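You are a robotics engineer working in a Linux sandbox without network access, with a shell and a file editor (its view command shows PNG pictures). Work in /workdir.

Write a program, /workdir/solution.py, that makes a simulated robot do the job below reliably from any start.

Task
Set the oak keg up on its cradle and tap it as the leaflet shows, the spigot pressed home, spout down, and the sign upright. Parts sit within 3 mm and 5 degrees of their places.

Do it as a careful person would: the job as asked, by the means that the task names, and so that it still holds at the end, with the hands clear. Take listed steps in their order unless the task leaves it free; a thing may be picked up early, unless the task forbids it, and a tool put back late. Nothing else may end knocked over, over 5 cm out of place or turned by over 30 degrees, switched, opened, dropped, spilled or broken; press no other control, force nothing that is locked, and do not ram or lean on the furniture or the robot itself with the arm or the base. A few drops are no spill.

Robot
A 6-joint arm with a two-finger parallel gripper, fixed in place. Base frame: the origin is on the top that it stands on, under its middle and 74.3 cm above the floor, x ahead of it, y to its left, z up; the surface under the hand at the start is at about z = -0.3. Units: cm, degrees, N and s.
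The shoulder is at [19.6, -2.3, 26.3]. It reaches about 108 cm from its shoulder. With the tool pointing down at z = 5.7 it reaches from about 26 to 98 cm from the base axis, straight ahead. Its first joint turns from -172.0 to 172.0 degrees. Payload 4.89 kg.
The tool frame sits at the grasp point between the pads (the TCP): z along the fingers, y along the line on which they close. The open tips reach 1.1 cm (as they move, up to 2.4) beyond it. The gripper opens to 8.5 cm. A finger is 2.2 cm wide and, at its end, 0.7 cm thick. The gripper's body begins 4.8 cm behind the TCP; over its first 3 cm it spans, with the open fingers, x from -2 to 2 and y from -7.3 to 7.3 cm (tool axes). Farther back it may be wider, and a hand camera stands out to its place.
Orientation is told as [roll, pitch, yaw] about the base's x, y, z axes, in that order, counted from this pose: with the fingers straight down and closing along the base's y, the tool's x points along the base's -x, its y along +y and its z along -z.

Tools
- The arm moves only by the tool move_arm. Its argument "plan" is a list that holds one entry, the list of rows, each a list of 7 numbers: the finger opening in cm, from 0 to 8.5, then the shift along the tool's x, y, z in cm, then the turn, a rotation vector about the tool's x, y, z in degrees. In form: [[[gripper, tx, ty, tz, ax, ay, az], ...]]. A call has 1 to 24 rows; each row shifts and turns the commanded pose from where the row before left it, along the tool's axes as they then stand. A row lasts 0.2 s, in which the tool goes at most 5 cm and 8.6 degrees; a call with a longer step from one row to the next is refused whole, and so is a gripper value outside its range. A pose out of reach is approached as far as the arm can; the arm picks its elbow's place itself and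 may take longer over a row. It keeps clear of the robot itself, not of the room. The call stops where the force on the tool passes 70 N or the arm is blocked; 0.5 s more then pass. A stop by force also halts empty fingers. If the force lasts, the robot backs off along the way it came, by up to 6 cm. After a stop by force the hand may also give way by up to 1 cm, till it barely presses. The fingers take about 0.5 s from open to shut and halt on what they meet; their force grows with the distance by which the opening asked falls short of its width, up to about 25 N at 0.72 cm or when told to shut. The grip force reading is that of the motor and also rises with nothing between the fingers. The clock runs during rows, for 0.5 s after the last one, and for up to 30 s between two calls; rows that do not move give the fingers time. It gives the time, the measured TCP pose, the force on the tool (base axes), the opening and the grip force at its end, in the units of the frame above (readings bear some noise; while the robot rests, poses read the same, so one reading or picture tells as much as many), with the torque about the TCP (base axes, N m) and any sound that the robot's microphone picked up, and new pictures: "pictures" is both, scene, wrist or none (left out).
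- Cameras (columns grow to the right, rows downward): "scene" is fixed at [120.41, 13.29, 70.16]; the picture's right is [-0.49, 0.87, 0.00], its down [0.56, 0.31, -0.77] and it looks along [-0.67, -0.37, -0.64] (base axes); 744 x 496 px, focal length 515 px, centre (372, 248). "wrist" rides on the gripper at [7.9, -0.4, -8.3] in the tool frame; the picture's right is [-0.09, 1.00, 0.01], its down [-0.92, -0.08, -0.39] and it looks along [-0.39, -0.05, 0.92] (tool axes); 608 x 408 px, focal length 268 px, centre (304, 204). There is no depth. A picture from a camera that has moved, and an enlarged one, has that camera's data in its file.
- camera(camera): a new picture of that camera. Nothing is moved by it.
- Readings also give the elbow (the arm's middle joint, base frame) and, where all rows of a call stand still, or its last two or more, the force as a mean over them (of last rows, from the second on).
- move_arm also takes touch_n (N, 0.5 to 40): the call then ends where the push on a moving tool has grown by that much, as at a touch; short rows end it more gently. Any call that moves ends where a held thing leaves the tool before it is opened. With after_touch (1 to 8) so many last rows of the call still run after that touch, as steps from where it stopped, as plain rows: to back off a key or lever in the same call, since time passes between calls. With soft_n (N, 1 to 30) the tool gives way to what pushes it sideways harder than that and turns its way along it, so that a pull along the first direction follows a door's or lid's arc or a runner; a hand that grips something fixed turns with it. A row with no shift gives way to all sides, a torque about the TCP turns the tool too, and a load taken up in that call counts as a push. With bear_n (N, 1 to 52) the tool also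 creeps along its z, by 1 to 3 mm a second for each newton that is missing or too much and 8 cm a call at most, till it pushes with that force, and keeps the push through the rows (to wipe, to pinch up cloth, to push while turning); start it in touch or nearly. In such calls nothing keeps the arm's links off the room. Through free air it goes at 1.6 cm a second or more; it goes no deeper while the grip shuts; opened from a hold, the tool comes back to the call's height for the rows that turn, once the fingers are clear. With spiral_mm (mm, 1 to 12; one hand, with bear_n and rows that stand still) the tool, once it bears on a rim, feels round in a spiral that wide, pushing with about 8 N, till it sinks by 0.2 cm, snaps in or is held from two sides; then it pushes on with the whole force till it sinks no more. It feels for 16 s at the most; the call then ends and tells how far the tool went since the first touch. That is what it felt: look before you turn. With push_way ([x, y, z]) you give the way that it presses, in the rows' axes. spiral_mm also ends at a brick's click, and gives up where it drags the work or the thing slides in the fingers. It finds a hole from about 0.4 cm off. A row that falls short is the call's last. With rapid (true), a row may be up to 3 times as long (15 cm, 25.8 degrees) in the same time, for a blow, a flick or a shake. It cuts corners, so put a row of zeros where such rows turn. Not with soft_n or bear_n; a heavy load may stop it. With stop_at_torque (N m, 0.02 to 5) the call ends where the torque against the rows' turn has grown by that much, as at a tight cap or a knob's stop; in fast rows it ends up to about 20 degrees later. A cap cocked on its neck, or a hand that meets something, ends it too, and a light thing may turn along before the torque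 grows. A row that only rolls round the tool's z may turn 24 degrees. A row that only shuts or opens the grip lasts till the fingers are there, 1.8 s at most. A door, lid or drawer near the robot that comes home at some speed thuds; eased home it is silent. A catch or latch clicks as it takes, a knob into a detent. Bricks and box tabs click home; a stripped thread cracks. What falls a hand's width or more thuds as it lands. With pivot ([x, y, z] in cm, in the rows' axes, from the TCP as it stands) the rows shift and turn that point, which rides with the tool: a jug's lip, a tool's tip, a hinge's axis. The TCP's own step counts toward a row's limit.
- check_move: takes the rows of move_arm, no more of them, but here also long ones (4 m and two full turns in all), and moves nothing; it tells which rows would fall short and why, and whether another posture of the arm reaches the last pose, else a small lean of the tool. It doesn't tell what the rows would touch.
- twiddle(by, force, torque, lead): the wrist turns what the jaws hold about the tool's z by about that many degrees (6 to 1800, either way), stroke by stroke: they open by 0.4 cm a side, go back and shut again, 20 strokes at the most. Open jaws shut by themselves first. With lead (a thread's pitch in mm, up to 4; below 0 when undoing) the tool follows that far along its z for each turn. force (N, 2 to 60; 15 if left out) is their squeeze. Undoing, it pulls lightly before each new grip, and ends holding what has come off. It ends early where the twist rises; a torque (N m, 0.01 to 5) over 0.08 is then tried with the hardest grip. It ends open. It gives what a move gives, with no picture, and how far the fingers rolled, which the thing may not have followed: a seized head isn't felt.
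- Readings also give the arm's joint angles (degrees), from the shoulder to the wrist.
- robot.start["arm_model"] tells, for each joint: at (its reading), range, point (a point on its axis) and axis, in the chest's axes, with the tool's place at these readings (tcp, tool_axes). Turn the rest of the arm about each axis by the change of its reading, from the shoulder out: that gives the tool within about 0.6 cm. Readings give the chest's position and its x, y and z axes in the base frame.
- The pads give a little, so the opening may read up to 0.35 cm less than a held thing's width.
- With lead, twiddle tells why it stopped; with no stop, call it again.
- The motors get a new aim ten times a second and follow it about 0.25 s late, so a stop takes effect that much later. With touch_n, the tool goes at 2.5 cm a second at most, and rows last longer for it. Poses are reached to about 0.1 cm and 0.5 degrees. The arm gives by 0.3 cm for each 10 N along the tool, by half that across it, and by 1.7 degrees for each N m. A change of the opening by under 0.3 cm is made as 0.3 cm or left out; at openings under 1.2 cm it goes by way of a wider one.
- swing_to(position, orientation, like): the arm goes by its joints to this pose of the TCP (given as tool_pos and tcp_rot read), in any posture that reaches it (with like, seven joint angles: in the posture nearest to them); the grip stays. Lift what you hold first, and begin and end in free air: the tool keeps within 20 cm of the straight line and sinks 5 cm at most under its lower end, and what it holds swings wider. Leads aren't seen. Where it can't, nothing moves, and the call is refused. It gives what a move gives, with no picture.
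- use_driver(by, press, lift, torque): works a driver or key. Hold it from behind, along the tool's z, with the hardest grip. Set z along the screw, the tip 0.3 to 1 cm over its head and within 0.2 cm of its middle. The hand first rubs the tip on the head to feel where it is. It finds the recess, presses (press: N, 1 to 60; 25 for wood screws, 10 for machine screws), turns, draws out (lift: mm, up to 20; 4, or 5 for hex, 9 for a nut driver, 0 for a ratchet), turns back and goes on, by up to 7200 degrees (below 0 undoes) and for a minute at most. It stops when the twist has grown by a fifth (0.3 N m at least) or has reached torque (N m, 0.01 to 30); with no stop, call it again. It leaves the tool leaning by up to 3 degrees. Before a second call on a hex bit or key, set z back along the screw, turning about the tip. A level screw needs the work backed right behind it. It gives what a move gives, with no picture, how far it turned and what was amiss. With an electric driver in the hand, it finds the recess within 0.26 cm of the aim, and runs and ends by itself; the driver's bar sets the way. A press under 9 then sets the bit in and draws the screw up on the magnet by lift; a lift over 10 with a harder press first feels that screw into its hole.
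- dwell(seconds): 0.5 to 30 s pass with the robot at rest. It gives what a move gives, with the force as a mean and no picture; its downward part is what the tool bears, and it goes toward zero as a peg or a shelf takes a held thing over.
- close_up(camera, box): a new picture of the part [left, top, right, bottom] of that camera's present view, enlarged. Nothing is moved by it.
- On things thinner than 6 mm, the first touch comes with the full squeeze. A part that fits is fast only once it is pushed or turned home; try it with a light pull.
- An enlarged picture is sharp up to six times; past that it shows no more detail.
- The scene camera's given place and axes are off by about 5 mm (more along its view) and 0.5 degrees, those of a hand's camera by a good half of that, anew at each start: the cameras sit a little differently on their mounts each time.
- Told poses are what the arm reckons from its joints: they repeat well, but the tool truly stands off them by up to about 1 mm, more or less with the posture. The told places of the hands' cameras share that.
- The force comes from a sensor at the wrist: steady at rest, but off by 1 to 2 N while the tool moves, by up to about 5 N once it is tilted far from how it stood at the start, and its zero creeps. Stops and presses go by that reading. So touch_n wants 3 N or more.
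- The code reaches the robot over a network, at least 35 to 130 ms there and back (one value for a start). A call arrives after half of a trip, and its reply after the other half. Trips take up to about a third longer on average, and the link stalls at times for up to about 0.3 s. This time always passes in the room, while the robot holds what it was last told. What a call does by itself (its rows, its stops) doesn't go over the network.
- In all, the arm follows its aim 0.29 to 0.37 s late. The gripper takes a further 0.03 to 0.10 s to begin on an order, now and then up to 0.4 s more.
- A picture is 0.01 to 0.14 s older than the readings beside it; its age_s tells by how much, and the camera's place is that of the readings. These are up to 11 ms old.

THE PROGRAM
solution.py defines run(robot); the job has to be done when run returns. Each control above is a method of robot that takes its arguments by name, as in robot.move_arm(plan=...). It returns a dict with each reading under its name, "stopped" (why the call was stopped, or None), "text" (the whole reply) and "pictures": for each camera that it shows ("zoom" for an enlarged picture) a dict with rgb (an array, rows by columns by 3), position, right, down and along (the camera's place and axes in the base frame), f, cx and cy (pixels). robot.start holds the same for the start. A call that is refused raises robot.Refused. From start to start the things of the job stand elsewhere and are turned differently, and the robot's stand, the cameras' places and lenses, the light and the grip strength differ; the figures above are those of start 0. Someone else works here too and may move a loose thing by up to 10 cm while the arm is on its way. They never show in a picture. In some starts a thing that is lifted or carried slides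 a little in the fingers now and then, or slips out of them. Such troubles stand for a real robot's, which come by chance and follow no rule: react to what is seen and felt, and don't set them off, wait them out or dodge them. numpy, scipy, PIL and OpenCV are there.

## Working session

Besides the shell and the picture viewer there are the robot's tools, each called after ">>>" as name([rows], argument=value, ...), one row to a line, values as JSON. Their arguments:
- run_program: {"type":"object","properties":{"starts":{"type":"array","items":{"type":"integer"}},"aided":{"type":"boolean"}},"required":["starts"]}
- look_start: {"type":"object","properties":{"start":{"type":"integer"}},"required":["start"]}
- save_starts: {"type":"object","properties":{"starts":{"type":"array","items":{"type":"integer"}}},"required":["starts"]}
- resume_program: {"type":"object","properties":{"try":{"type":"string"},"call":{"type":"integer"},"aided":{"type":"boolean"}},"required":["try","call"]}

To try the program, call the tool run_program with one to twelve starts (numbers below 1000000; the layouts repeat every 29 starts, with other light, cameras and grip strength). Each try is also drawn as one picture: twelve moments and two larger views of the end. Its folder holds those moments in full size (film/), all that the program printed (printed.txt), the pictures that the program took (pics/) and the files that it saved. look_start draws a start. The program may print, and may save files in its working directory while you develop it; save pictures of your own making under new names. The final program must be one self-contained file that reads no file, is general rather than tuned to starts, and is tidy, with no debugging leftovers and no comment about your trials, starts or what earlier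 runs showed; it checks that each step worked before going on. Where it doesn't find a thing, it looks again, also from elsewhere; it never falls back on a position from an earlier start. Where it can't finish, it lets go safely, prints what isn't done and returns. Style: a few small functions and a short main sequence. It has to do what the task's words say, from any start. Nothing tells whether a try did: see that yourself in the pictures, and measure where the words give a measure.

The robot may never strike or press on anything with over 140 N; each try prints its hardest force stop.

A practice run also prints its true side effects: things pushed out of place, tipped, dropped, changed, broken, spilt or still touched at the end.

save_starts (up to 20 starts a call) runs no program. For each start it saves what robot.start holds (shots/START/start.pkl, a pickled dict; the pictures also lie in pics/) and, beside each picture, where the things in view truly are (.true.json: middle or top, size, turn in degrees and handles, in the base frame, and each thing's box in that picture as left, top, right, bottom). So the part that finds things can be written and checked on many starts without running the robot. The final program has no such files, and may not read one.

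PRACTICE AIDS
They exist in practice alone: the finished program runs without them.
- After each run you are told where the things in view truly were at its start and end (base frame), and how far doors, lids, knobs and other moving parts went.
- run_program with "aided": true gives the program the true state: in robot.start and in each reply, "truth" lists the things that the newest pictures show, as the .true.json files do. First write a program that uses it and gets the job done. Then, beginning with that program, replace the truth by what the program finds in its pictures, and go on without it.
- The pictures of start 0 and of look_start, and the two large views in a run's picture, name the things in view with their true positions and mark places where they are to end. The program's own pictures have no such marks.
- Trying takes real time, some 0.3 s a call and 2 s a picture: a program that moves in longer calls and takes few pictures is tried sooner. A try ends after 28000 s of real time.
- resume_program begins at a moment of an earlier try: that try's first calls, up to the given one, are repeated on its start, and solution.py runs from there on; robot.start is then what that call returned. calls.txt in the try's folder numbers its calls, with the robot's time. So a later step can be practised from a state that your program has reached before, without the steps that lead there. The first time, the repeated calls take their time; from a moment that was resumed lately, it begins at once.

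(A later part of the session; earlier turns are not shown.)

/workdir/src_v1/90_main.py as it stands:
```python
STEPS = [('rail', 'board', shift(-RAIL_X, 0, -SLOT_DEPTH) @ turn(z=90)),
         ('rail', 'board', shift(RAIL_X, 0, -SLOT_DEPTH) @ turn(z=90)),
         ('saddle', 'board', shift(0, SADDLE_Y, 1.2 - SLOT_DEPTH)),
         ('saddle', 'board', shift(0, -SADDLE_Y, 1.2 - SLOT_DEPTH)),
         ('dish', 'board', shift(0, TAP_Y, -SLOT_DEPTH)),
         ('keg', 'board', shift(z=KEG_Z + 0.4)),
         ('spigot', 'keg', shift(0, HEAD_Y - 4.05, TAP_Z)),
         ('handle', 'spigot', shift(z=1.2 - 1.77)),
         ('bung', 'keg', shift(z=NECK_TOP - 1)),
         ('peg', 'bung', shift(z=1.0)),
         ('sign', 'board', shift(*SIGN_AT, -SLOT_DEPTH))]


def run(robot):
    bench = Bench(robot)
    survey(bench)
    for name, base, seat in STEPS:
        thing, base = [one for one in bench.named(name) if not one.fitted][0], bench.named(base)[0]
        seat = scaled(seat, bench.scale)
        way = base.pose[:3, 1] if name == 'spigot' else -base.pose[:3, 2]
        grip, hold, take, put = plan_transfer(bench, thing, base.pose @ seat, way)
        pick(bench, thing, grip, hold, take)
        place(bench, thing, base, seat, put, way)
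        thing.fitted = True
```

```bash
cd /workdir && cat src/60_bench.py src/40_vision.py
```

```text
# ---------------------------------------------------------------- knowing the bench

UP = np.array([0.0, 0.0, 1.0])
RESTING = [0.3, 0.3, 0.1, 1, 1, 4]          # spreads for a thing on a known level surface,
FREE = [0.3, 0.3, 0.3, 3, 3, 3]             # for one that may lie any way,
UNMOVED = [0.2, 0.2, 0.03, 0.3, 0.3, 2]     # for one that has been measured,
FITTED = [0.1, 0.1, 0.05, 1, 1, 1]          # for one that sits in its place,
SLID = [0.05, 0.05, 0.03, 0.3, 0.3, 0.3]    # for one that has slid by a given length,
IN_HAND = [0.1, 0.04, 0.1, 0.7, 2, 0.7]     # and, in the axes of the tool, for one between the pads
TIGHT = 20                                  # the push beyond which a fit counts as tight
HOVER = 2.2                                 # how far before its place a carried thing halts
TALLEST = 27                                # the height of the leaflet on its easel
BENCH_HALF, WALL_Y = (64, 42), 39           # the bench round the board, and where the wall's sills begin


def slanted(azimuth, slant):
    return (turn(z=azimuth) @ turn(y=slant))[:3, 2]


class Bench:
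    """Where everything is, and moves of the arm among it."""

    def __init__(self, robot):
        self.arm = Arm(robot)
        self.things, self.held, self.held_width = [], None, 0
        self.hold, self.hold_agreed = None, 1       # the held thing's pose in the tool frame, and how well it was last seen so
        self.scale = 0.965          # the kit's size against its models
        self.scene_doubt = 1.0      # how far off the scene camera's views may be
        self.headroom = 0           # how tall the things may be that are not yet found
        self.barred = []            # tool poses that the arm has failed to get to

    @property
    def board(self):
        return self.things[0]

    @property
    def top(self):
        """The frame on the bench's top under the board."""
        return self.on_board(z=-BOARD_THICKNESS)

    @property
    def level(self):
        return self.board.pose[2, 3] - BOARD_THICKNESS * self.scale if self.things else 0

    def on_board(self, x=0.0, y=0.0, z=0.0):
        return self.board.pose @ scaled(shift(x, y, z), self.scale)

    def spot(self, pose, *how):
        """The place for a thing at a fixed pose, reached from above."""
        return Place(self.board, inv(self.board.pose) @ pose, *how)

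    def named(self, name):
        return [thing for thing in self.things if thing.name == name]

    def holder_seats(self, thing):
        """The thing's pose in its holder, or that of a holder under the thing that comes in it."""
        pairs = [(one, holder, scaled(KINDS[one.name].holder[1], self.scale))
                 for one in self.things for holder in self.things if holder.name in KINDS[one.name].holder[:1]]
        return ([holder.pose @ seat for one, holder, seat in pairs if one is thing and holder.known]
                + [one.pose @ inv(seat) for one, holder, seat in pairs if holder is thing and one.known])

    def riders(self, base):
        """The things that are fitted on a part, and those on them."""
        on_it = [thing for thing in self.things if thing.fitted and thing.place.base is base and base.grips]
        return [one for thing in on_it for one in [thing] + self.riders(thing)]

    def over_board(self, thing):
        return self.board.body.gap(thing.body.corners * [1, 1, 0] + self.board.middle * UP, 1) < 0

    def unsunk(self, thing, pose):
        """The pose, raised where the pictures make the thing seem sunk into the bench or the board."""
        floors = np.array([self.level, self.board.pose[2, 3]] if self.over_board(thing) else [self.level])
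        depths = floors - apply(pose, thing.shape.corners)[:, 2].min()
        return shift(z=depths[depths < 0.5].max(initial=0)) @ pose

    def loose(self):
        return [thing for thing in self.things if thing.grips and thing.known and not thing.fitted]

    def bodies(self, *but):
        """The things that stand about; one that is missed counts where it was till it has been sought."""
        but += self.held, *self.riders(self.held)
        there = [thing for thing in self.things if thing.pose is not None and not thing.sought and thing not in but]
        return sum((thing.body for thing in there), MOUNTING)

    def obstacles(self, *but):
        top = block((-200, 200), (-200, 200), (-10, self.headroom))
        if not self.things:
            return MOUNTING + top
        return self.bodies(*but) + (top + block((-200, 200), (WALL_Y, 200), (0, 150))).moved(self.top)

    def room(self):
        """A function that tells the clearance of the robot and of what it holds; low over the bench it counts less."""
        obstacles = self.obstacles()
        load = apply(self.hold, self.held.shape.skin) if self.held else np.array([[0, 0, 2.0]])
        opening = self.arm.width if self.held else max(self.arm.width, self.arm.opening)
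        return lambda joints: min(clearance(joints, opening, obstacles, load),
                                  1.2 + 0.18 * (apply(tool_at(joints), load)[:, 2].min() - self.level))

    def travel(self, tool, posture=1, tries=3):
        """Go to a tool pose by a clear way, halting where the wrist has to have turned over; tell whether it got there."""
        arm = self.arm
        turning = posture * arm.joints[4] < 0
        for way in itertools.islice(routes(arm.joints, joints_for(tool, posture), self.room()), 5):
            poses = [tool_at(joints) for joints in way if not turning or posture * joints[4] < 20]
            if arm.allows(poses):
                stopped = arm.follow(poses)
                self.check_hold()
                if stopped:
                    raise Trouble(f'the arm was stopped: {stopped}')
                return not turning or tries > 0 and self.travel(tool, posture, tries - 1)
        return False

    def approach(self, posture, before, tool, after):
        """Travel to the pose before a tool pose; that is barred unless the arm can go on through it."""
        if self.travel(before, posture) and self.arm.allows([tool, after]):
            return True
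        self.barred.append(tool)
        return False

    def bars(self, tool):
        return any(norm(offset(barred, tool) / [3, 3, 3, 15, 15, 15]) < 1 for barred in self.barred[-8:])

    def keep_above(self, headroom):
        """Rise over things up to that height, wherever they may be, and stay there from now on."""
        rise = self.level + headroom + 6 - self.arm.aim[2, 3]
        if rise > 0 and not self.travel(shift(z=rise) @ self.arm.aim):
            self.face(55 * slanted(heading(self.arm.aim[:3, 3]), 90), distance=headroom + 18)
        self.headroom = headroom

    def lose_held(self):
        """Count the held thing as lost under the hand: where it was taken, in its place, or on the bench."""
        thing, self.held = self.held, None
        held = self.arm.tool @ self.hold
        ends = [thing.pose, thing.place.goal] if thing.tries else [thing.pose]
        under = [pose for pose in ends if norm((held - pose)[:2, 3]) < 2]
        fall = (under + [shift(*held[:2, 3], self.level) @ thing.rests[0]])[0] @ inv(thing.pose)
        for one in self.riders(thing) + [thing]:
            one.pose, one.known, one.fitted = fall @ one.pose, False, False

    def check_hold(self):
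        """Notice when the fingers have closed further than the held thing lets them."""
        thing = self.held
        if thing and self.arm.width < self.held_width - 0.45:
            self.lose_held()
            raise Trouble(f'the {thing.name} has slipped out')

    def face(self, point, side=UP, distance=25.0, roll=None, screen=Shape()):
        """Bring the hand camera to where it sees the point from about that side; tell whether it got there."""
        now, options = self.arm.joints, []
        leans = [(0, 0)] + [(azimuth, lean) for lean in (18, 36, 54) for azimuth in range(0, 360, 30)]
        for (azimuth, lean), yaw, aside in itertools.product(leans, range(0, 360, 30), (4, 20)):
            tool = turn(*np.cross(UP, slanted(azimuth, 90)) * lean) @ turn(z=yaw) @ DOWN
            sight = (tool @ turn(y=-aside))[:3, 2]
            for far in (1, 1.3) if angle(-sight, side) < 45 else ():
                pose = shift(*(point - far * distance * sight - apply(tool, self.arm.lens[:3, 3]))) @ tool
                joints = joints_for(pose)
                if leeway(joints).min() > 0:
                    cost = angle(-sight, side) + 0.15 * lean + 50 * (far - 1) + 0.08 * np.abs(joints - now).sum()
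                    options.append((cost + (0 if roll is None else 0.4 * abs(joints[5] - roll)), pose))
        room = self.room()
        poses = (pose for _, pose in sorted(options, key=lambda option: option[0])
                 if not screen.hides((pose @ self.arm.lens)[:3, 3], point[None])[0] and room(joints_for(pose)) > 2)
        return any(self.travel(pose) for pose in itertools.islice(poses, 8))


# ---------------------------------------------------------------- pictures

DOUBTFUL, LIKELY, SURE = 0.45, 0.58, 0.76      # agreements of a model with the pictures


def read(image, pixels):
    """The image's values at an array of pixels."""
    pixels = (pixels - 0.5).astype(np.float32)
    return cv2.remap(image, pixels[..., 0], pixels[..., 1], cv2.INTER_LINEAR)


def squared_gradient(image, blur):
    """The colour gradient with its angle doubled, so that both signs of an edge count alike."""
    image = cv2.GaussianBlur(image, (0, 0), blur)
    gx, gy = (cv2.Scharr(image, -1, *order, scale=1 / 32) for order in ((1, 0), (0, 1)))
    total = np.ones((1, 3), np.float32)
    return np.dstack([cv2.transform(gx * gx - gy * gy, total), cv2.transform(2 * gx * gy, total)])


def doubled(normals):
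    return np.stack([normals[..., 0] ** 2 - normals[..., 1] ** 2, 2 * normals[..., 0] * normals[..., 1]], -1)


def camera_pose(picture):
    axes = Rotation.from_matrix(np.c_[picture['right'], picture['down'], picture['along']])
    return shift(*picture['position']) @ turn(*axes.as_rotvec(degrees=True))


class View:
    """A picture, its camera, and what of the robot stood in it."""

    def __init__(self, picture, joints, robot_shape=Shape()):
        self.rgb = picture['rgb']
        self.focal, self.centre = picture['f'], np.array([picture['cx'], picture['cy']])
        self.size = np.array(self.rgb.shape[1::-1])
        self.pose = self.told = camera_pose(picture)
        self.joints, self.robot_shape = joints, robot_shape
        self.doubt = 0.0            # how far aside all that it shows may be, against other views

    @property
    def tones(self):
        return 16 * np.sqrt(self.rgb.astype(np.float32) + 20)

    @cached_property
    def gradient(self):
        return squared_gradient(self.tones, 0.8)

    @cached_property
    def grain(self):
        return max(0.6, float(np.median(norm(self.gradient[::3, ::3], axis=2))) ** 0.5)

    def weights(self, screen):
        """How much each pixel tells about the bench: most straight down, nothing on the robot or on the screen."""
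        free = np.zeros(self.size[::-1], np.uint8)
        free[2:-2, 2:-2] = 1
        for solid in self.robot_shape.solids + screen.solids:
            points = np.concatenate([share * solid + (1 - share) * solid[:48, None] for share in (0.2, 0.5)]).reshape(-1, 3)
            ahead = np.r_[solid, points][apply(inv(self.pose), np.r_[solid, points])[:, 2] > 1]
            if len(ahead) > 4:
                cv2.fillConvexPoly(free, cv2.convexHull(self.project(ahead).astype(np.int32)), 0)
        edges = screen.edges[self.covers(self.project(screen.edges[:, :3])), None]
        cv2.polylines(free, self.project(edges[..., :3] + [[-0.5], [0.5]] * edges[..., 3:]).astype(np.int32), False, 0)
        rays = (grid(*map(np.arange, self.size)).swapaxes(0, 1) - self.centre) / self.focal
        steep = -(rays @ self.pose[2, :2] + self.pose[2, 2]) / np.sqrt(1 + (rays ** 2).sum(2))
        return (cv2.erode(free, np.ones((9, 9))) * np.maximum(steep - 0.35, 0) * 3).astype(np.float32)

    def project(self, points):
        points = (points - self.pose[:3, 3]) @ self.pose[:3, :3]
        return points[..., :2] / np.maximum(points[..., 2:], 0.01) * self.focal + self.centre

    def covers(self, pixels):
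        return ((pixels > 4) & (pixels < self.size - 4)).all(-1)

    def sees(self, points, screen=Shape()):
        eye = self.pose[:3, 3]
        seen = self.covers(self.project(points))
        seen[seen] = ~self.robot_shape.hides(eye, points[seen], 0.06) & ~screen.hides(eye, points[seen], -0.02)
        return seen

    def trace(self, edges, pose):
        """Pixels, normals and pixels per cm of the edge points of a shape at the pose."""
        points = apply(pose, edges[:, :3])
        pixels = self.project(points)
        along = self.project(apply(pose, edges[:, :3] + 0.01 * edges[:, 3:])) - pixels
        zoom = self.focal / ((points - self.pose[:3, 3]) @ self.pose[:3, 2])
        return pixels, along[:, ::-1] * [1, -1] / norm(along, axis=1, keepdims=True), zoom

    def nearest_edges(self, pixels, normals, reach):
        """How far along each normal the likeliest edge lies, and its strength in grains (0 for none)."""
        steps = np.arange(-int(reach.max()) - 2, int(reach.max()) + 3)
        gradient = read(self.gradient, pixels[:, None] + steps[:, None] * normals[:, None])
        strength = np.sqrt(np.maximum((gradient * doubled(normals)[:, None]).sum(2), 0)) / self.grain
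        before, here, after, steps = strength[:, :-2], strength[:, 1:-1], strength[:, 2:], steps[1:-1]
        peak = (here >= before) & (here > after) & (here > 2.2) & (np.abs(steps) <= reach[:, None] + 0.5)
        best = np.arange(len(pixels)), (peak * here ** 0.6 * np.exp(-1.5 * (steps / reach[:, None]) ** 2)).argmax(1)
        bend = np.minimum(before + after - 2 * here, -1e-6)[best]
        return steps[best[1]] + np.clip((before - after)[best] / (2 * bend), -1, 1), (peak * here)[best]


def visible_edges(shape, view, pose, screen):
    edges = shape.outline((inv(pose) @ view.pose)[:3, 3])
    return edges[view.sees(apply(pose, edges[:, :3]), screen)]


def agreement(shape, views, poses, screen):
    """The share of the shape's edges that the views show, each at its pose; hidden edges count a little."""
    found, count = 0, 10
    for view, pose in zip(views, poses):
        edges = shape.outline((inv(pose) @ view.pose)[:3, 3])
        seen = view.sees(apply(pose, edges[:, :3]), screen)
        count += np.where(seen, 1, 0.1).sum()
        if seen.any():
            pixels, normals, zoom = view.trace(edges[seen], pose)
            reach = np.maximum(0.06 * zoom, 1.0)
            distance, strength = view.nearest_edges(pixels, normals, reach)
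            found += np.minimum(strength / 4, 1) @ (np.abs(distance) < reach)
    return found / count


def edge_equations(view, edges, poses, reach):
    """Per edge point: how far off its edge lies, how far that is trusted, how far off it may be,
    how it moves from the first of the poses to each of the others, and with the view's doubt."""
    if not len(edges):
        return np.zeros((4 + len(poses), 0))
    pixels, normals, zoom = view.trace(edges, poses[0])
    distance, strength = view.nearest_edges(pixels, normals, np.maximum(reach * zoom, 1.5))
    trust = 0.15 * strength ** 2 / (strength ** 2 + 25) / (0.3 ** 2 + (0.01 * zoom) ** 2)
    moves = [((view.project(apply(pose, edges[:, :3])) - pixels) * normals).sum(1) for pose in poses[1:]]
    return np.array([distance, trust, np.maximum(0.5 * reach * zoom, 0.7), *moves, *normals.T * zoom * view.doubt])


def fit_pose(shape, views, guess, spread, reach=0.4, screen=Shape(), pivot=None):
    """The pose near the guess at which the shape's edges meet those in the views, and their agreement.

    spread tells how far the guess may be off along and about the pivot's axes; the screen hides edges.
    """
    if not views:
        return guess, 0.0
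    pivot = shift(*apply(guess, shape.middle)) if pivot is None else pivot
    ways, rest = np.diag(spread)[np.flatnonzero(spread)].astype(float), inv(pivot) @ guess
    count, x = len(ways), np.zeros(len(ways) + 2 * len(views))

    def asides():
        return [shift(*view.pose[:3, :2] @ aside * view.doubt) for view, aside in zip(views, x[count:].reshape(-1, 2))]

    for number, reach in enumerate(np.geomspace(reach, 0.06, 7)):
        poses = np.array([pivot @ nudge((x[:count] + step) @ ways) @ rest for step in 1e-3 * np.eye(count + 1, count, -1)])
        if number in (0, 3):
            seen = [visible_edges(shape, view, poses[0], screen) for view in views]
        equations = [edge_equations(view, edges, aside @ poses, reach) for view, edges, aside in zip(views, seen, asides())]
        distance, trust, limit, *moves = np.hstack(equations)[:-2]
        slopes, step = np.r_[1e3 * np.array(moves), block_diag(*[rows[-2:] for rows in equations])], 0 * x
        for _ in range(5):
            weighted = slopes * trust / (1 + ((step @ slopes - distance) / limit) ** 2) ** 2
            prior = 1 / (1 + (np.arange(len(x)) < count) * (x + step) ** 2 / 3)
            step = np.linalg.solve(weighted @ slopes.T + np.diag(prior), weighted @ distance - prior * x)
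        x += step
        x[count:] = np.clip(x[count:], -3, 3)
    pose = pivot @ nudge(x[:count] @ ways) @ rest
    return pose, agreement(shape, views, [aside @ pose for aside in asides()], screen)


def refit(shape, views, guess, spread, screen, pivot=None):
    """Fit a shape near the guess; where that agrees badly, also from a little further off in all ways."""
    pivot = shift(*apply(guess, shape.middle)) if pivot is None else pivot
    best = fit_pose(shape, views, guess, spread, 0.35, screen, pivot)
    if best[1] < SURE:
        wide = np.array(spread) * 4
        starts = [pivot @ nudge(side * way) @ inv(pivot) @ guess for way in np.diag(wide) for side in (-2, -1, 1, 2)]
        fits = [fit_pose(shape, views, start, wide, 0.45, screen, pivot) for start in [guess] + starts]
        other = max(fits, key=lambda fit: fit[1])
        best = other if other[1] > max(best[1] + 0.08, LIKELY) else best
    return best


class Relief:
    """The level and upright edges on which several views agree, at each height over a patch of the bench."""

    def __init__(self, views, frame, half_x, half_y, pitch, screen=Shape()):
        self.views, self.pitch, self.corner = views, pitch, frame @ shift(-half_x, -half_y)
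        self.size = round(2 * half_x / pitch), round(2 * half_y / pitch)
        self.layers, self.sources = {}, []
        for view in views:
            zoom = pitch * view.focal / (inv(frame) @ view.pose)[2, 3]
            tones = cv2.GaussianBlur(view.tones, (0, 0), np.clip(0.35 * zoom, 0.1, 5))
            self.sources.append((view, np.dstack([tones, view.weights(screen) * np.float32(min(zoom, 2) / 1.5)])))

    def layer(self, level):
        if level not in self.layers:
            self.layers[level] = self.compute_layer(level)
        return self.layers[level]

    def compute_layer(self, level):
        total = np.zeros((3, *self.size[::-1]), np.float32)
        count = np.full((2, *self.size[::-1]), 0.5, np.float32)
        for view, image in self.sources:
            plane = inv(view.pose) @ self.corner @ shift(z=level * self.pitch)
            lens = np.array([[view.focal, 0, view.centre[0] - 0.5], [0, view.focal, view.centre[1] - 0.5], [0, 0, 1]])
            image = cv2.warpPerspective(image, lens @ plane[:3, [0, 1, 3]] * [self.pitch, self.pitch, 1], self.size,
                                        flags=cv2.INTER_LINEAR | cv2.WARP_INVERSE_MAP)
            left, top, width, height = cv2.boundingRect((image[..., 3] > 0).astype(np.uint8))
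            if width and height:
                rows, columns = slice(top, top + height), slice(left, left + width)
                weight = image[rows, columns, 3]
                a, b = cv2.split(squared_gradient(image[rows, columns, :3], 0.9))
                gain = weight / (cv2.magnitude(a, b) + 10)
                eye = (inv(plane)[:3, 3] / self.pitch).astype(np.float32)
                y, x = (np.float32(axis) - at for axis, at in zip(np.ogrid[rows, columns], eye[1::-1]))
                aslant = 1 / (x * x + y * y + 0.1 * eye[2] ** 2)
                total[:, rows, columns] += gain * [a, b, aslant * (a * (y * y - x * x) - 2 * b * x * y)]
                count[:, rows, columns] += weight, weight * aslant * (x * x + y * y)
        return total / count[[0, 0, 1]]

    def match(self, edges):
        """How well edge points suit the layers, for every shift of them."""
        total = np.zeros(self.size[::-1], np.float32)
        height, width = total.shape
        places = (edges[:, :3] / self.pitch).round().astype(int)
        for (x, y, level), weights in zip(places, np.c_[-doubled(edges[:, 3:5]), edges[:, 5] ** 8]):
            part = total[max(-y, 0):height - max(y, 0), max(-x, 0):width - max(x, 0)]
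            for image, weight in zip(self.layer(level), weights):
                if abs(weight) > 0.1 and abs(x) < width and abs(y) < height:
                    cv2.scaleAdd(image[max(y, 0):height + min(y, 0), max(x, 0):width + min(x, 0)], weight, part, part)
        return total / len(edges)

    def footprint(self, shape):
        mask = np.zeros(self.size[::-1], np.uint8)
        for solid in shape.moved(inv(self.corner), 1 / self.pitch).solids:
            cv2.fillConvexPoly(mask, cv2.convexHull(solid[:, :2].round().astype(np.int32)), 1)
        return mask > 0

    def candidates(self, shape, rest, yaws, count, where=True):
        """The likeliest poses, with scores, of a shape that lies as rest tells, shifted and turned on the patch."""
        lying = shape.moved(rest)
        sky = lying.middle + [0, 0, 1000]
        edges = lying.outline(sky)
        edges = edges[~lying.hides(sky, edges[:, :3] + [0, 0, 0.9], 0.05)]
        edges = np.r_[edges, lying.edges[(np.abs(lying.edges[:, 5]) > 0.95) & (lying.edges[:, 2] > 1.5)]]
        edges = edges[::len(edges) // 100 + 1]
        best = np.full(self.size[::-1], -1, np.float32)
        best_yaw = np.zeros_like(best)
        for yaw in yaws:
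            score = self.match(Shape(edges=edges).moved(turn(z=yaw)).edges)
            length = (turn(z=yaw)[1::-1, 0] * (np.ptp(edges[:, 0]) + 0.5) / self.pitch).round().astype(int)
            runs_on = np.minimum(np.roll(score, length, (0, 1)), np.roll(score, -length, (0, 1)))
            score -= 0.8 * np.maximum(runs_on, 0)       # a long line is no part
            best_yaw[score > best] = yaw
            best = np.maximum(best, score)
        peaks = np.argwhere((best == maximum_filter(best * where, 7)) & (best > 0.1))
        peaks = sorted(map(tuple, peaks), key=lambda peak: -best[peak])[:count]
        return [(best[y, x], self.corner @ shift(x * self.pitch, y * self.pitch) @ turn(z=best_yaw[y, x]) @ rest)
                for y, x in peaks]


def suitability(shape, volume, pitch, turns, middles):
    """How well the shape's outline from above suits a stack of layers, for many attitudes and places of its middle."""
    axes = np.float32(turns.as_matrix())
    edges = shape.outlines[(axes[:, 2] @ SIDES.T).argmax(1)]
    edges = (edges.reshape(len(axes), -1, 3) @ axes.swapaxes(1, 2)).reshape(edges.shape)
    points = edges[..., :3] + np.float32(middles[:, None])
    cells = np.ravel_multi_index((points / pitch + 0.5).astype(np.int32).T, volume.shape[:3], mode='clip').T
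    shown = volume.reshape(-1, 3)[cells]
    suits = shown[..., 2] * edges[..., 5] ** 8 - (shown[..., :2] * doubled(edges[..., 3:5])).sum(2)
    return suits.mean(1) + np.minimum(points[..., 2].min(1), 0)


def fittest(scores, middles, count):
    """The numbers of the best candidates; each further one at the same spot counts less."""
    order = np.argsort(-scores)[:2000]
    crowd = np.tril(distance_matrix(middles[order], middles[order]) < 2).sum(1)
    return order[np.argsort(0.08 * np.log(crowd) - scores[order])[:count]]


def tumbled(shape, relief):
    """The likeliest poses, with scores, of a shape that may lie any way: random ones, bred to suit the relief."""
    levels = range(int((6 + shape.radius) / relief.pitch))
    volume = np.array([relief.layer(level) for level in levels]).transpose(3, 2, 0, 1).copy()
    random, count, brood = np.random.default_rng(0), 40000, 30
    strength = norm(volume[..., :2], axis=3).astype(float) ** 6 + 1e-9
    cells = np.unravel_index(random.choice(strength.size, count, p=strength.ravel() / strength.sum()), strength.shape)
    turns = Rotation.random(count, random_state=0)
    middles = np.transpose(cells) * relief.pitch - turns.apply(random.choice(shape.skin, count) - shape.middle)
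    scores, best = suitability(shape, volume, relief.pitch, turns, middles), np.arange(count)
    levers = np.sqrt((1 - np.eye(3)) @ np.ptp(shape.corners, axis=0) ** 2) / 2
    for keep in np.geomspace(400, 60, 30).astype(int):
        parents = np.repeat(best[fittest(scores[best], middles[best], keep)], brood)
        steps = random.normal(size=(keep * brood, 6)) * random.integers(2, size=(keep * brood, 6))
        steps *= np.tile(np.geomspace(0.02, 0.3 * shape.radius, brood) - 0.02, keep)[:, None]
        middles = middles[parents] + turns[parents].apply(steps[:, :3])
        turns = turns[parents] * Rotation.from_rotvec(steps[:, 3:] / levers)
        scores = suitability(shape, volume, relief.pitch, turns, middles)
        best = scores.reshape(keep, brood).argmax(1) + brood * np.arange(keep)
    return [(scores[i], relief.corner @ shift(*middles[i]) @ turn(*turns[i].as_rotvec(degrees=True)) @ shift(*-shape.middle))
            for i in best]
```

```bash
cd /workdir && cat tmp/g1.py; echo ------; cat tmp/g2.py; echo ------; cat tmp/f2.py; echo -----; cat dev/st.py; cat P S L
```

```text
from st import *
sol.print=lambda *a:None
F=Fake('069_start5108'); b=Bench(F)
ex=sol.examine; out=[]
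def hook(bench,thing,guesses,wide):
    r=ex(bench,thing,guesses,wide)
    if thing.name=='handle':
        rb=bench.arm.robot; bench.arm.robot=None
        for t in bench.things:
            for v in t.views+list(wide): v.__dict__.pop('gradient',None)
        pickle.dump((bench,thing,guesses,wide,r),open(f'tmp/ex_{F.n}.pkl','wb')); bench.arm.robot=rb
        print(F.n,r[0],[t for t in F.calls[F.n-1][2]['truth'] if 'handle' in t['name']][:1])
        out.append(np.hstack([draw(v,thing.shape,[r[1]],bench.bodies(thing),half=5,size=420) for v in thing.views]))
    return r
sol.examine=hook
F.calls=F.calls[:202]
try: survey(b); recover(b)
except End as e: print('end',e)
cv2.imwrite('tmp/a.png',np.vstack(out)[...,::-1])
------
from st import *
b,thing,guesses,wide,r=U(open('tmp/ex_177.pkl','rb')).load()
true=shift(48.5,-17,2.1)@turn(z=70)@shift(*-thing.shape.middle)
thing.pose=None
print('in board',apply(inv(b.board.pose),true[:3,3]),'level',b.level,b.board.floors,b.scale)
V=sharpest(wide,true[:3,3],Shape(),6)
p,a=fit_pose(thing.shape,V,true,RESTING,0.4,b.bodies(thing)); print(a,offset(true,p))
cv2.imwrite('tmp/a.png',np.vstack([np.hstack([draw(v,thing.shape,[p],b.bodies(thing),half=5,size=380) for v in V[i:i+3]]) for i in (0,3)])[...,::-1])
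relief=relief_of(b,wide,FINE)
sup=[o for o in b.things if o.floors and o.known]
for z in b.board.floors:
    print(z,[(round(float(s),2),apply(q,thing.shape.middle).round(1),round(heading(q[:3,0]))) for s,q in relief.candidates(thing.shape,shift(z=z)@thing.rests[0],np.arange(0,180,9.2),4,relief.footprint(b.board.body))])
print([(round(float(s),2),apply(inv(b.top)@q,thing.shape.middle).round(1)) for s,q in level_candidates(b,thing,relief,thing.rests[0])])
print([(round(float(s),3),apply(inv(b.top)@q,thing.shape.middle).round(1)) for s,q in proposals(b,thing,relief,thing.rests[:1])[::2]])
------
from st import *
sol.print=lambda *a:None
F=Fake('068_start5083'); b=Bench(F)
fd=sol.find
def hook(bench,thing,relief,rests):
    if thing.name=='rail' and len(bench.named('rail'))==2:
        bench.arm.robot=None; pickle.dump((bench,thing,relief.views),open('tmp/r.pkl','wb'))
        print([(round(m,3),apply(p,thing.shape.middle).round(1)) for m,p in proposals(bench,thing,relief,rests)[:8]])
        ims=[]
        for v in relief.views[:12]:
            w=v.weights(MOUNTING+TRUNK); im=v.rgb.copy(); im[w==0]=im[w==0]//2+[100,0,0]; ims.append(cv2.resize(im,(400,268)))
        cv2.imwrite('tmp/a.png',np.vstack([np.hstack(ims[i:i+4]) for i in (0,4,8)])[...,::-1]); raise End()
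    return fd(bench,thing,relief,rests)
sol.find=hook
try: survey(b)
except End as e: print('end',e)
-----
# helpers: load a state dump with the current sol classes
import pickle, sys, glob, numpy as np
sys.path.insert(0,'/workdir/dev')
import sol
from sol import *
from replay import *
np.set_printoptions(precision=2,suppress=True,linewidth=200)
class U(pickle.Unpickler):
    def find_class(s,m,n):
        if hasattr(sol,n) and not m.startswith(('numpy','builtins')): return getattr(sol,n)
        return super().find_class(m,n)
def state(pat):
    b=state0(pat); b.__dict__.setdefault('barred',[]); return b
def state0(pat):
    f=sorted(glob.glob('/workdir/runs/'+pat))[-1]; return U(open(f,'rb')).load()
def terms(joints,opening,obstacles,most=9):
    tool=tool_at(joints); points=apply(tool,hand_shape(round(opening,1)).skin); upper_arm,forearm,wrist=link_points(joints)
    apart=lambda a,b: norm(a[:,None]-b,axis=2).min()
    d=dict(lee=leeway(joints).min(),hand=obstacles.gap(points,most),arm=obstacles.gap(np.r_[forearm,wrist],most+5)-5,mount=MOUNTING.gap(upper_arm,most+6)-6,tr=TRUNK.gap(points,most),trw=TRUNK.gap(wrist,most+5)-5,uh=apart(upper_arm,points[::20])-8,uw=apart(upper_arm,wrist)-10,fh=apart(forearm,points[::20])-4.5)
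    return {k:round(float(v),2) for k,v in d.items() if v<2.5}
def views_of(b,calls,n0,n1,base=0):
    V=[]
    for n in range(base+1,n1+1):
        nm,kw,r=calls[n-base-1]
        if nm=='move_arm': b.arm.reading=r
        if n>=n0 and r['pictures'] and kw.get('camera')=='wrist': V.append(b.arm.view(list(decode(r)['pictures'].values())[0]))
    return V

def draw(view,shape,poses,screen=Shape(),half=None,size=400):
    c=view.project(apply(poses[0],shape.middle)); h=(half or shape.radius*1.3)*view.focal/norm(view.pose[:3,3]-apply(poses[0],shape.middle)); k=size/(2*h)
    im=cv2.warpAffine(view.rgb,np.array([[k,0,k*(h-c[0]+.5)-.5],[0,k,k*(h-c[1]+.5)-.5]]),(size,size),flags=cv2.INTER_CUBIC)
    for pose,col in zip(poses,[(0,255,255),(255,0,255),(255,255,0)]):
        for u in view.project(apply(pose,visible_edges(shape,view,pose,screen)[:,:3])): cv2.circle(im,tuple((((u-c+h)*k-.5)*16).astype(int).tolist()),12,col,-1,cv2.LINE_AA,4)
    return im
#!/bin/bash
OMP_NUM_THREADS=1 PYTHONPATH=$PYTHONPATH:/workdir/dev exec timeout ${T:-560} python3 "$@"
#!/bin/bash
# S runprefix: short summary of each log
for d in $(ls -d /workdir/runs/${1}*); do echo "## $(basename $d)"; python3 - $d <<'P'
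import sys,re
out=[]; fs=[]; hs=[]
for l in open(sys.argv[1]+'/log.txt'):
    l=re.sub(r'  +',' ',l.rstrip()).replace('[ ','[').replace(' ]',']'); m=re.match(r'\[(\d+)\] (.*)',l)
    if not m: out.append(l[:150]); continue
    n,t=m.groups()
    if t.startswith('DBG found'): w=re.match(r'DBG found (\w+) \[(\S+).*?\] (\S+)',t); fs.append(w[1][:3]+t.split()[4][1:])
    elif t.startswith('DBG tumbled'): fs.append('t'+t.split()[3][1:])
    elif t.startswith('DBG opening'): fs.append('o'+t.split()[2][1:4])
    elif t.startswith('DBG hold'): hs.append(float(t.split()[-2]))
    elif t.startswith('DBG ===='): w=t.split(); out.append(f'{n}:{w[2]}' + (t[t.index('['):] if '[' in t and float(w[4])<2 else ''))
    elif t.startswith('DBG final'):
        v=list(map(float,t[t.index('[')+1:t.index(']')].split()))
        if v[1]>0.2 or v[2]>2.5 or 'False' in t: out.append(t[4:])
    elif 'JAM' in t: out.append('J')
    elif t.startswith('DBG spiral'): out.append('spiral')
    elif t.startswith('DBG pull'): out.append('pull'+t[8:14])
    elif 'SOUND' in t: out.append('<'+t.split(': ')[1]+'>')
    elif 'STOP' in t:
        if 'sank' not in t: out.append(f'\n  {n} '+t[:70])
    elif not t.startswith('DBG'): out.append(f'\n  {n} '+t[:150])
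print(' '.join(fs),'| hold min',min(hs,default=0)); print(' '.join(out))
P
done
#!/bin/bash
# L [run-glob]: show a log (default newest)
d=$(ls -dt /workdir/runs/${1:-}* | head -1); sed 's/DBG //; s/  */ /g; s/\[ /[/g; s/ \]/]/g' $d/log.txt | cut -c1-${W:-140}
```

```bash
cd /workdir && cat src/20_kit.py src/90_main.py && ./P tmp/g2.py
```

```text
# ---------------------------------------------------------------- the kit, at its largest size

@dataclass
class Grip:
    """A place for the pads: a frame whose y they close along, the width there, how far the tips go past it."""
    frame: np.ndarray
    width: float
    depth: float
    cost: float = 0


@dataclass
class Kind:
    """A thing as it stands when fitted, z up. It looks the same after a turn by repeat (0 if it is round)."""
    shape: Shape
    repeat: int = 360
    grips: tuple = ()
    falls: tuple = ()       # the turns by which it may come to lie otherwise than upright
    floors: tuple = ()      # the heights over the bench at which parts stand on it or in it
    holder: tuple = ()      # the holder that it comes in and its seat there,
    stands: bool = True     # and whether it stays upright without one


ALONG_Y = turn(x=-90)
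BOARD_THICKNESS, SLOT_DEPTH, CHOCK_Z = 1.6, 0.8, 6.65
RAIL_X, SADDLE_Y, SADDLE_Z, TAP_Y, SIGN_AT = 4.5, 4.5, 0.4, -11.25, (6.8, -12.8)
KEG_Z, HEAD_Y, TAP_Z, NECK_TOP = 9.07, -7.25, -2.42, 8.6
STAVE = [(5.98, 2.41), (5.86, 3.41), (5.35, 6.81), (5.05, 8.17)]
KEG_DIP = 0.33          # how far the keg's front sinks for each cm that it slides back on its saddles
TAP_HOLE = circle(0.725, HEAD_Y).moved(shift(z=TAP_Z) @ ALONG_Y)
NECK = lathe((1.755, 5.6), (1.755, 8.14)) + lathe((2.005, 8.14), (2.005, NECK_TOP), rims=[0, 1]) + circle(1.14, NECK_TOP)
DISH_RIM = circle(2.16, 2.37)
ON_SIDE, ON_END, ON_HEAD, TOPPLING = (90, 0, 0), (0, 90, 0), (180, 0, 0), (130, 0, 0)
MAKESHIFT = 150         # the cost of a grip that only serves to get a thing out of a corner

KINDS = {
    'board': Kind(
        block((-11, 11), (-15, 10), (-BOARD_THICKNESS, 0)) + rectangle(0, -2.5, 0, 11, 12.5, 0.5)
        + rectangle(0, -2.5, -BOARD_THICKNESS, 11, 12.5, 1) + rectangle(0, TAP_Y, 0, 2.525, 2.525)
        + rectangle(RAIL_X, 0, 0, 0.755, 8.575) + rectangle(-RAIL_X, 0, 0, 0.755, 8.575)
        + rectangle(*SIGN_AT, 0, 3.075, 0.35), floors=(BOARD_THICKNESS - SLOT_DEPTH, BOARD_THICKNESS)),
    'leaflet': Kind(
        Shape([np.array([(x, y, z) for x in (-20.9, 20.9) for y, z in ((0, 0), (0, 0.3), (15.1, 26.4), (19.2, 0))])])
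        + rectangle(0, -15.05, 0, 20.9, 15.05, 1).moved(shift(z=0.3) @ turn(x=-120))),
    'chock': Kind(block((-5.9, 5.9), (-5.2, 5.2), (0, 0.6)) + block((-4.6, 4.6), (-5.2, 5.2), (0, 2.2))),
    'rack': Kind(
        plank(1.4, (-7, 7, 0, 2.8, 2.8), (7, 8.2, 0, 0.3, 0.3)) + circle(0.55, 2.8)
        + circle(0.38, 2.8).moved(shift(5)), floors=(1.15,)),
    'stand': Kind(plank(1.2, (-4, 4, 0, 1.4, 1.4), (4, 5.2, 0, 0.3, 0.3)), 180, floors=(0.4,)),
    'rail': Kind(
        plank(0.705, (-3.75, 3.75, 0, 4, 4), (3.75, 5.26, 0, 2.6, 2.6), (5.26, 8.51, 0, 4, 4)), 180,
        [Grip(shift(x, 0, 3), 1.4, 0.9, 5 * abs(x)) for x in (0, -2.5, 2.5, -7, 7)]
        + [Grip(shift(x, 0, 2) @ ALONG_Y, 4.0, 0.45, 40 + abs(x)) for x in (0, -7, 7)], (ON_SIDE, ON_END, ON_HEAD)),
    'saddle': Kind(
        plank(0.705, (-1.15, 1.15, 0, 3, 3), (1.15, 3.26, 0, 3, 3.88), (3.26, 3.75, 0, 3.88, 4.38),
              (3.75, 4.85, 1.4, 4.38, 5.5), (4.85, 5.26, 1.4, 5.5, 5.5), (5.26, 6.61, 0, 5.5, 5.5)), 180,
        [Grip(shift(x, 0, z), 1.4, 1.0, 6 * abs(x)) for x, z in ((0, 1.9), (-2, 2.2), (2, 2.2), (-5.3, 4), (5.3, 4))]
        + [Grip(shift(x, 0, 2.75) @ ALONG_Y, 5.5, 0.45, 40) for x in (-5.8, 5.8)], (ON_SIDE, ON_END, ON_HEAD)),
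    'dish': Kind(
        lathe((2.39, 0), (2.405, 2.37), rims=[0, 1]) + DISH_RIM, 0,
        [Grip(shift(z=z), 4.8, 0.85, cost) for z, cost in ((2, 0), (1.2, 30), (0.4, 30))]
        + [Grip(shift(1.6, 0, 1.185) @ ALONG_Y, 2.37, 0.7, MAKESHIFT)], (ON_SIDE, ON_HEAD)),
    'keg': Kind(
        (lathe(*[(r, -y) for r, y in STAVE[::-1]], (6.02, 0), *STAVE, rims=[0, 1, 2, 3, 5, 6, 7, 8])
         + circle(4.1, 8.26) + circle(4.1, -8.26)).moved(ALONG_Y) + NECK, 360,
        [Grip(shift(z=8.3) @ turn(z=yaw), 4.0, 1.3, 0.1 * abs(yaw)) for yaw in range(-90, 90, 15)],
        ((0, 120, 0), (0, -120, 0), ON_SIDE, (-90, 0, 0)), holder=('chock', shift(z=CHOCK_Z)), stands=False),
    'spigot': Kind(
        plank(1.305, (-1.205, 1.205, -1.18, 1.2, 1.2)) + circle(0.54, 1.2) + lathe((0.55, -2.8), (0.55, -1.2), rims=[0])
        + (lathe((1.055, 1.3), (1.055, 3.92), (0.92, 4.05), rims=[0, 1])
           + lathe((0.675, 4.05), (0.675, 5.68), (0.54, 5.82), rims=[0, 2])).moved(ALONG_Y), 360,
        [Grip(turn(z=90), 2.4, 0.6), Grip(shift(y=2.26), 7.12, 0.6, 40), Grip(shift(z=-0.8) @ ALONG_Y, 4.0, 0.6, MAKESHIFT)]
        + [Grip(shift(y=y) @ turn(y=roll) @ turn(z=90), width, 0.5, MAKESHIFT)
           for y, width in ((2.7, 2.11), (5.4, 1.35)) for roll in (0, 90)],
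        (ON_END, (0, -90, 0), (0, 180, 0), ON_SIDE), holder=('rack', shift(-5.5, 0, 4)), stands=False),
    'handle': Kind(
        lathe((0.47, 0), (0.47, 1.77), rims=[0]) + lathe((0.8, 1.77), (0.8, 2.43), rims=[0, 1])
        + rounded_block((-1.695, 1.695), (-0.59, 0.59), (2.5, 4.1), 0.27), 180,
        [Grip(shift(z=3.3), 1.2, 0.6), Grip(shift(z=3.3) @ turn(z=90), 3.4, 1.0, 5), Grip(shift(z=2.05) @ ALONG_Y, 4.1, 0.4, MAKESHIFT)]
        + [Grip(shift(z=0.5) @ turn(z=yaw), 0.94, 0.3, MAKESHIFT) for yaw in (0, 90)],
        ((98, 0, 0), (0, 66, 0), ON_END, ON_HEAD, TOPPLING)),
    'bung': Kind(
        lathe((0.88, 0), (1.0, 0.12), (1.0, 1), rims=[1]) + lathe((1.505, 1), (1.505, 2.6), rims=[0, 1])
        + circle(0.33, 0) + circle(0.47, 2.6), 0,
        [Grip(shift(z=1.9), 3.0, 0.6), Grip(shift(z=1.3) @ ALONG_Y, 2.6, 0.6, MAKESHIFT)], (ON_SIDE, (58, 0, 0), ON_HEAD)),
    'peg': Kind(
        lathe((0.305, 0), (0.305, 1.6), rims=[0]) + lathe((0.705, 1.6), (0.705, 3.2), (0.5, 3.4), rims=[0, 1, 2]), 0,
        [Grip(shift(z=2.5), 1.4, 0.6), Grip(shift(z=1.7) @ ALONG_Y, 3.4, 0.5, MAKESHIFT), Grip(shift(z=0.3), 0.61, 0.5, MAKESHIFT)],
        (ON_SIDE, ON_HEAD, TOPPLING)),
    'sign': Kind(
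        plank(0.3, (-3, 3, 0, 5.5, 5.5)), 180,
        [Grip(shift(x, 0, 4.3), 0.6, 0.9, 10 * abs(x)) for x in (0, -1.8, 1.8)]
        + [Grip(shift(z=2.75), 0.6, 0.9, 30), Grip(shift(z=4.3) @ turn(z=90), 6.0, 0.9, 40)]
        + [Grip(shift(x, 0, 2.75) @ ALONG_Y, 5.5, 0.9, 40) for x in (-1.8, 1.8)],
        (ON_SIDE, ON_END, ON_HEAD), holder=('stand', shift(z=0.4))),
}


def scaled(pose, scale):
    return shift(*(pose[:3, 3] * (scale - 1))) @ pose


class Thing:
    """One thing on the bench, at the kit's size."""

    def __init__(self, name, scale, pose=None):
        kind = KINDS[name]
        self.name, self.pose, self.repeat = name, pose, kind.repeat
        self.known = pose is not None
        self.home, self.place = None, None          # its pose in its holder, and where it is to go
        self.fitted, self.pressed, self.sought, self.tries = False, False, False, 0
        self.views, self.looks, self.lettering = [], 0, None
        self.shape = kind.shape.moved(scale=scale)
        self.grips = [Grip(scaled(grip.frame, scale), grip.width * scale, grip.depth * scale, grip.cost)
                      for grip in kind.grips]
        self.floors = [z * scale for z in kind.floors]
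        self.spins = np.array([turn(z=yaw) for yaw in range(0, 360, self.repeat or 15)])
        self.rests = [self.resting(turn(*fall)) for fall in ((0, 0, 0), *kind.falls)]

    @property
    def body(self):
        return self.shape.moved(self.pose)

    @property
    def middle(self):
        return apply(self.pose, self.shape.middle)

    def resting(self, attitude):
        """Its pose in this attitude on a floor, with its middle over the origin."""
        x, y, _ = apply(attitude, self.shape.middle)
        return shift(-x, -y, -apply(attitude, self.shape.corners)[:, 2].min()) @ attitude

    def likenesses(self, pose):
        """The poses in which it looks as in this one; those of a round thing begin with its y axis level."""
        return pose @ turn(z=0 if self.repeat else heading(pose[2])) @ self.spins

    def likeness(self, pose, near):
        """The one of them that is nearest to another pose."""
        yaw = heading((inv(pose) @ near)[:3, 0])
        return pose @ turn(z=round(yaw / self.repeat) * self.repeat if self.repeat else yaw)


@dataclass
class Place:
    """Where a thing goes: its seat on a base, how far it enters there, with what push and along which way."""
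    base: Thing
    seat: np.ndarray
    entry: float = 0
    push: float = 0
    inward: tuple = (0, 0, -1)
    mark: Shape = None      # what to aim by, where the base's own edges are hidden

    @property
    def goal(self):
        return self.base.pose @ self.seat

    @property
    def way(self):
        return self.base.pose[:3, :3] @ self.inward

    def before(self, gap, aside=0.0):
        """The shift from the goal back to that gap before the opening."""
        return shift(*aside * np.cross([0, 0, 1], self.way) - (self.entry + gap) * self.way)

    def miss(self, thing):
        """How far the thing is short of this place or, where it can slide, off along it; how far in all; by what angle."""
        goal = thing.likeness(self.goal, thing.pose)
        off = apply(goal - thing.pose, thing.shape.middle)
        return off @ self.way if self.push else abs(off @ goal[:3, 1]), norm(off), norm(offset(goal, thing.pose)[3:])


# ---------------------------------------------------------------- the job

# The leaflet's steps: part, what it goes on, its seat there, how far it enters, the push, the way in.
STEPS = [('rail', 'board', shift(-RAIL_X, 0, -SLOT_DEPTH) @ turn(z=90), SLOT_DEPTH, 10),
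         ('rail', 'board', shift(RAIL_X, 0, -SLOT_DEPTH) @ turn(z=90), SLOT_DEPTH, 10),
         ('saddle', 'board', shift(0, SADDLE_Y, SADDLE_Z), 1.4, 10),
         ('saddle', 'board', shift(0, -SADDLE_Y, SADDLE_Z), 1.4, 10),
         ('dish', 'board', shift(0, TAP_Y, -SLOT_DEPTH), SLOT_DEPTH, 8),
         ('keg', 'board', shift(z=KEG_Z), 1.5, 0),
         ('spigot', 'keg', shift(0, HEAD_Y - 3.95, TAP_Z), 1.9, 15, (0, 1, 0), TAP_HOLE),
         ('handle', 'spigot', shift(z=-0.47), 1.7, 1.3),
         ('bung', 'keg', shift(z=NECK_TOP - 1), 1.0, 30),
         ('peg', 'bung', shift(z=1.0), 1.6, 25),
         ('sign', 'board', shift(*SIGN_AT, -SLOT_DEPTH), SLOT_DEPTH, 8)]


def assign_places(bench):
    """The parts in the leaflet's order, each with its place."""
    parts = []
    for name, base, seat, entry, *how in STEPS:
        parts.append(next(thing for thing in bench.named(name) if thing not in parts))
        parts[-1].place = Place(bench.named(base)[0], scaled(seat, bench.scale), entry * bench.scale, *how)
    return parts


def sits(part):
    """Whether a part is in its place. Its seat holds it there, so once it has been seen home only a clear miss counts."""
    if part.fitted and part.name != 'keg':
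        limits = 0.4, 0.55, 6
    elif part.place.push > TIGHT and not part.pressed:      # a further press sets a tight part home and straight
        limits = 0.13, 0.4, 2.2
    else:
        limits = (0.22, 0.4, 4) if part.tries < 3 else (0.3, 0.5, 5)
    return part.known and part.place.base.pose is not None and np.less(part.place.miss(part), limits).all()


def recover(bench):
    """Put down what is still in the hand, and find what is lost."""
    free_hand(bench)
    for thing in bench.things:
        thing.sought = not thing.known and (thing.sought or not find_again(bench, thing, thing.rests, rounds=1))


def advance(bench, part):
    """Bring a part nearer to being fitted, or move a thing that is in its way."""
    place = part.place
    if not part.known and not find_again(bench, part, part.rests):
        raise GiveUp(f'the {part.name} was not found')
    part.sought = False
    if place.push > TIGHT and place.miss(part)[1] < place.entry - 0.15:
        return press_home(bench, part)
    others = [thing for thing in bench.loose() if thing is not part]
    near = [thing for thing in others if thing.body.gap(np.array([part.middle, place.goal[:3, 3]]), 9) < 9]
    for thing in [thing for thing in others if bench.over_board(thing) and not thing.tries] + [part] + near:
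        if move(bench, thing, [place] if thing is part else stops(bench, thing)):
            return None
    raise GiveUp(f'no grip takes the {part.name} to its place')


def assemble(bench, parts):
    """Work at the first part that does not sit in its place, till all do."""
    for _ in range(50):
        try:
            recover(bench)
            for part in parts:
                part.fitted = sits(part)
            part = next((part for part in parts if not part.fitted), None)
            if part is None:
                return
            part.tries += 1
            if part.tries > 12:
                raise GiveUp(f'the {part.name} could not be fitted')
            advance(bench, part)
        except Trouble as trouble:
            print(trouble)


def review(bench):
    """Look once more at all that lies open to view; the cradle is as right as the keg on it."""
    keg, dish, spigot, handle, bung, peg = (bench.named(name)[0] for name in 'keg dish spigot handle bung peg'.split())
    inspect(bench, keg, [bung, peg])
    inspect(bench, handle, [spigot, dish])


def insist(step, bench):
    """Repeat a step, a few times at most, till it meets no trouble."""
    for _ in range(3):
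        try:
            return step(bench)
        except Trouble as trouble:
            print(trouble)
    raise GiveUp('the trouble does not end')


def run(robot):
    bench = Bench(robot)
    try:
        insist(survey, bench)
        parts = assign_places(bench)
        assemble(bench, parts)
        insist(review, bench)
        assemble(bench, parts)
    except (GiveUp, robot.Refused) as reason:
        print(reason)
    with suppress(Trouble, robot.Refused):
        free_hand(bench)
        bench.keep_above(TALLEST)
    for part in bench.things: part.place and part.known and print('DBG final', part.name, np.round(part.place.miss(part), 2), part.known)
    undone = Counter(step[0] for step in STEPS) - Counter(thing.name for thing in bench.things if thing.fitted)
    print('Not fitted: ' + ', '.join(undone.elements()) if undone else 'The keg is set up and tapped.')
in board [ 4.28 -4.21 -0.81] level -0.5405631712293105 [np.float64(0.756854138620545), np.float64(1.51370827724109)] 0.9460676732756812
0.5721575743852455 [ 0.09  0.    0.11 -0.43  0.16  0.65]
0.756854138620545 [(0.42, array([ 48.6, -17. ,   2.2]), -118), (0.4, array([58.1, -7.8,  2.2]), -173), (0.36, array([59.1, -7.4,  2.2]), -173), (0.36, array([ 45.3, -19.4,   2.2]), 2)]
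1.51370827724109 [(0.37, array([ 48.2, -16.8,   2.9]), -118), (0.37, array([57.9, -7.8,  2.9]), -173), (0.36, array([ 45.7, -19.4,   2.9]), -173), (0.34, array([ 60.2, -16.8,   2.9]), -173)]
[(0.54, array([62.4, -1.2,  1.9])), (0.48, array([32. , 38.8,  1.9])), (0.48, array([-52. ,  38.8,   1.9])), (0.53, array([62.4, -2.2,  1.9])), (0.46, array([-62.8, -19.4,   1.9])), (0.45, array([62. , 33.4,  1.9])), (0.45, array([-63. ,  -8.8,   1.9])), (0.44, array([-63. , -13. ,   1.9]))]
[(0.087, array([-63.5,  -8.7,   1.9])), (0.083, array([31.6, 39. ,  1.9])), (0.057, array([-53.3,  39.2,   2. ])), (0.043, array([62.1, 33.4,  2. ])), (0.041, array([-62.7, -19.1,   2.3])), (0.022, array([62.4, -1.3,  1.9])), (0.019, array([-63. , -12.9,   1.9])), (0.019, array([62.4, -2.3,  1.9]))]
```

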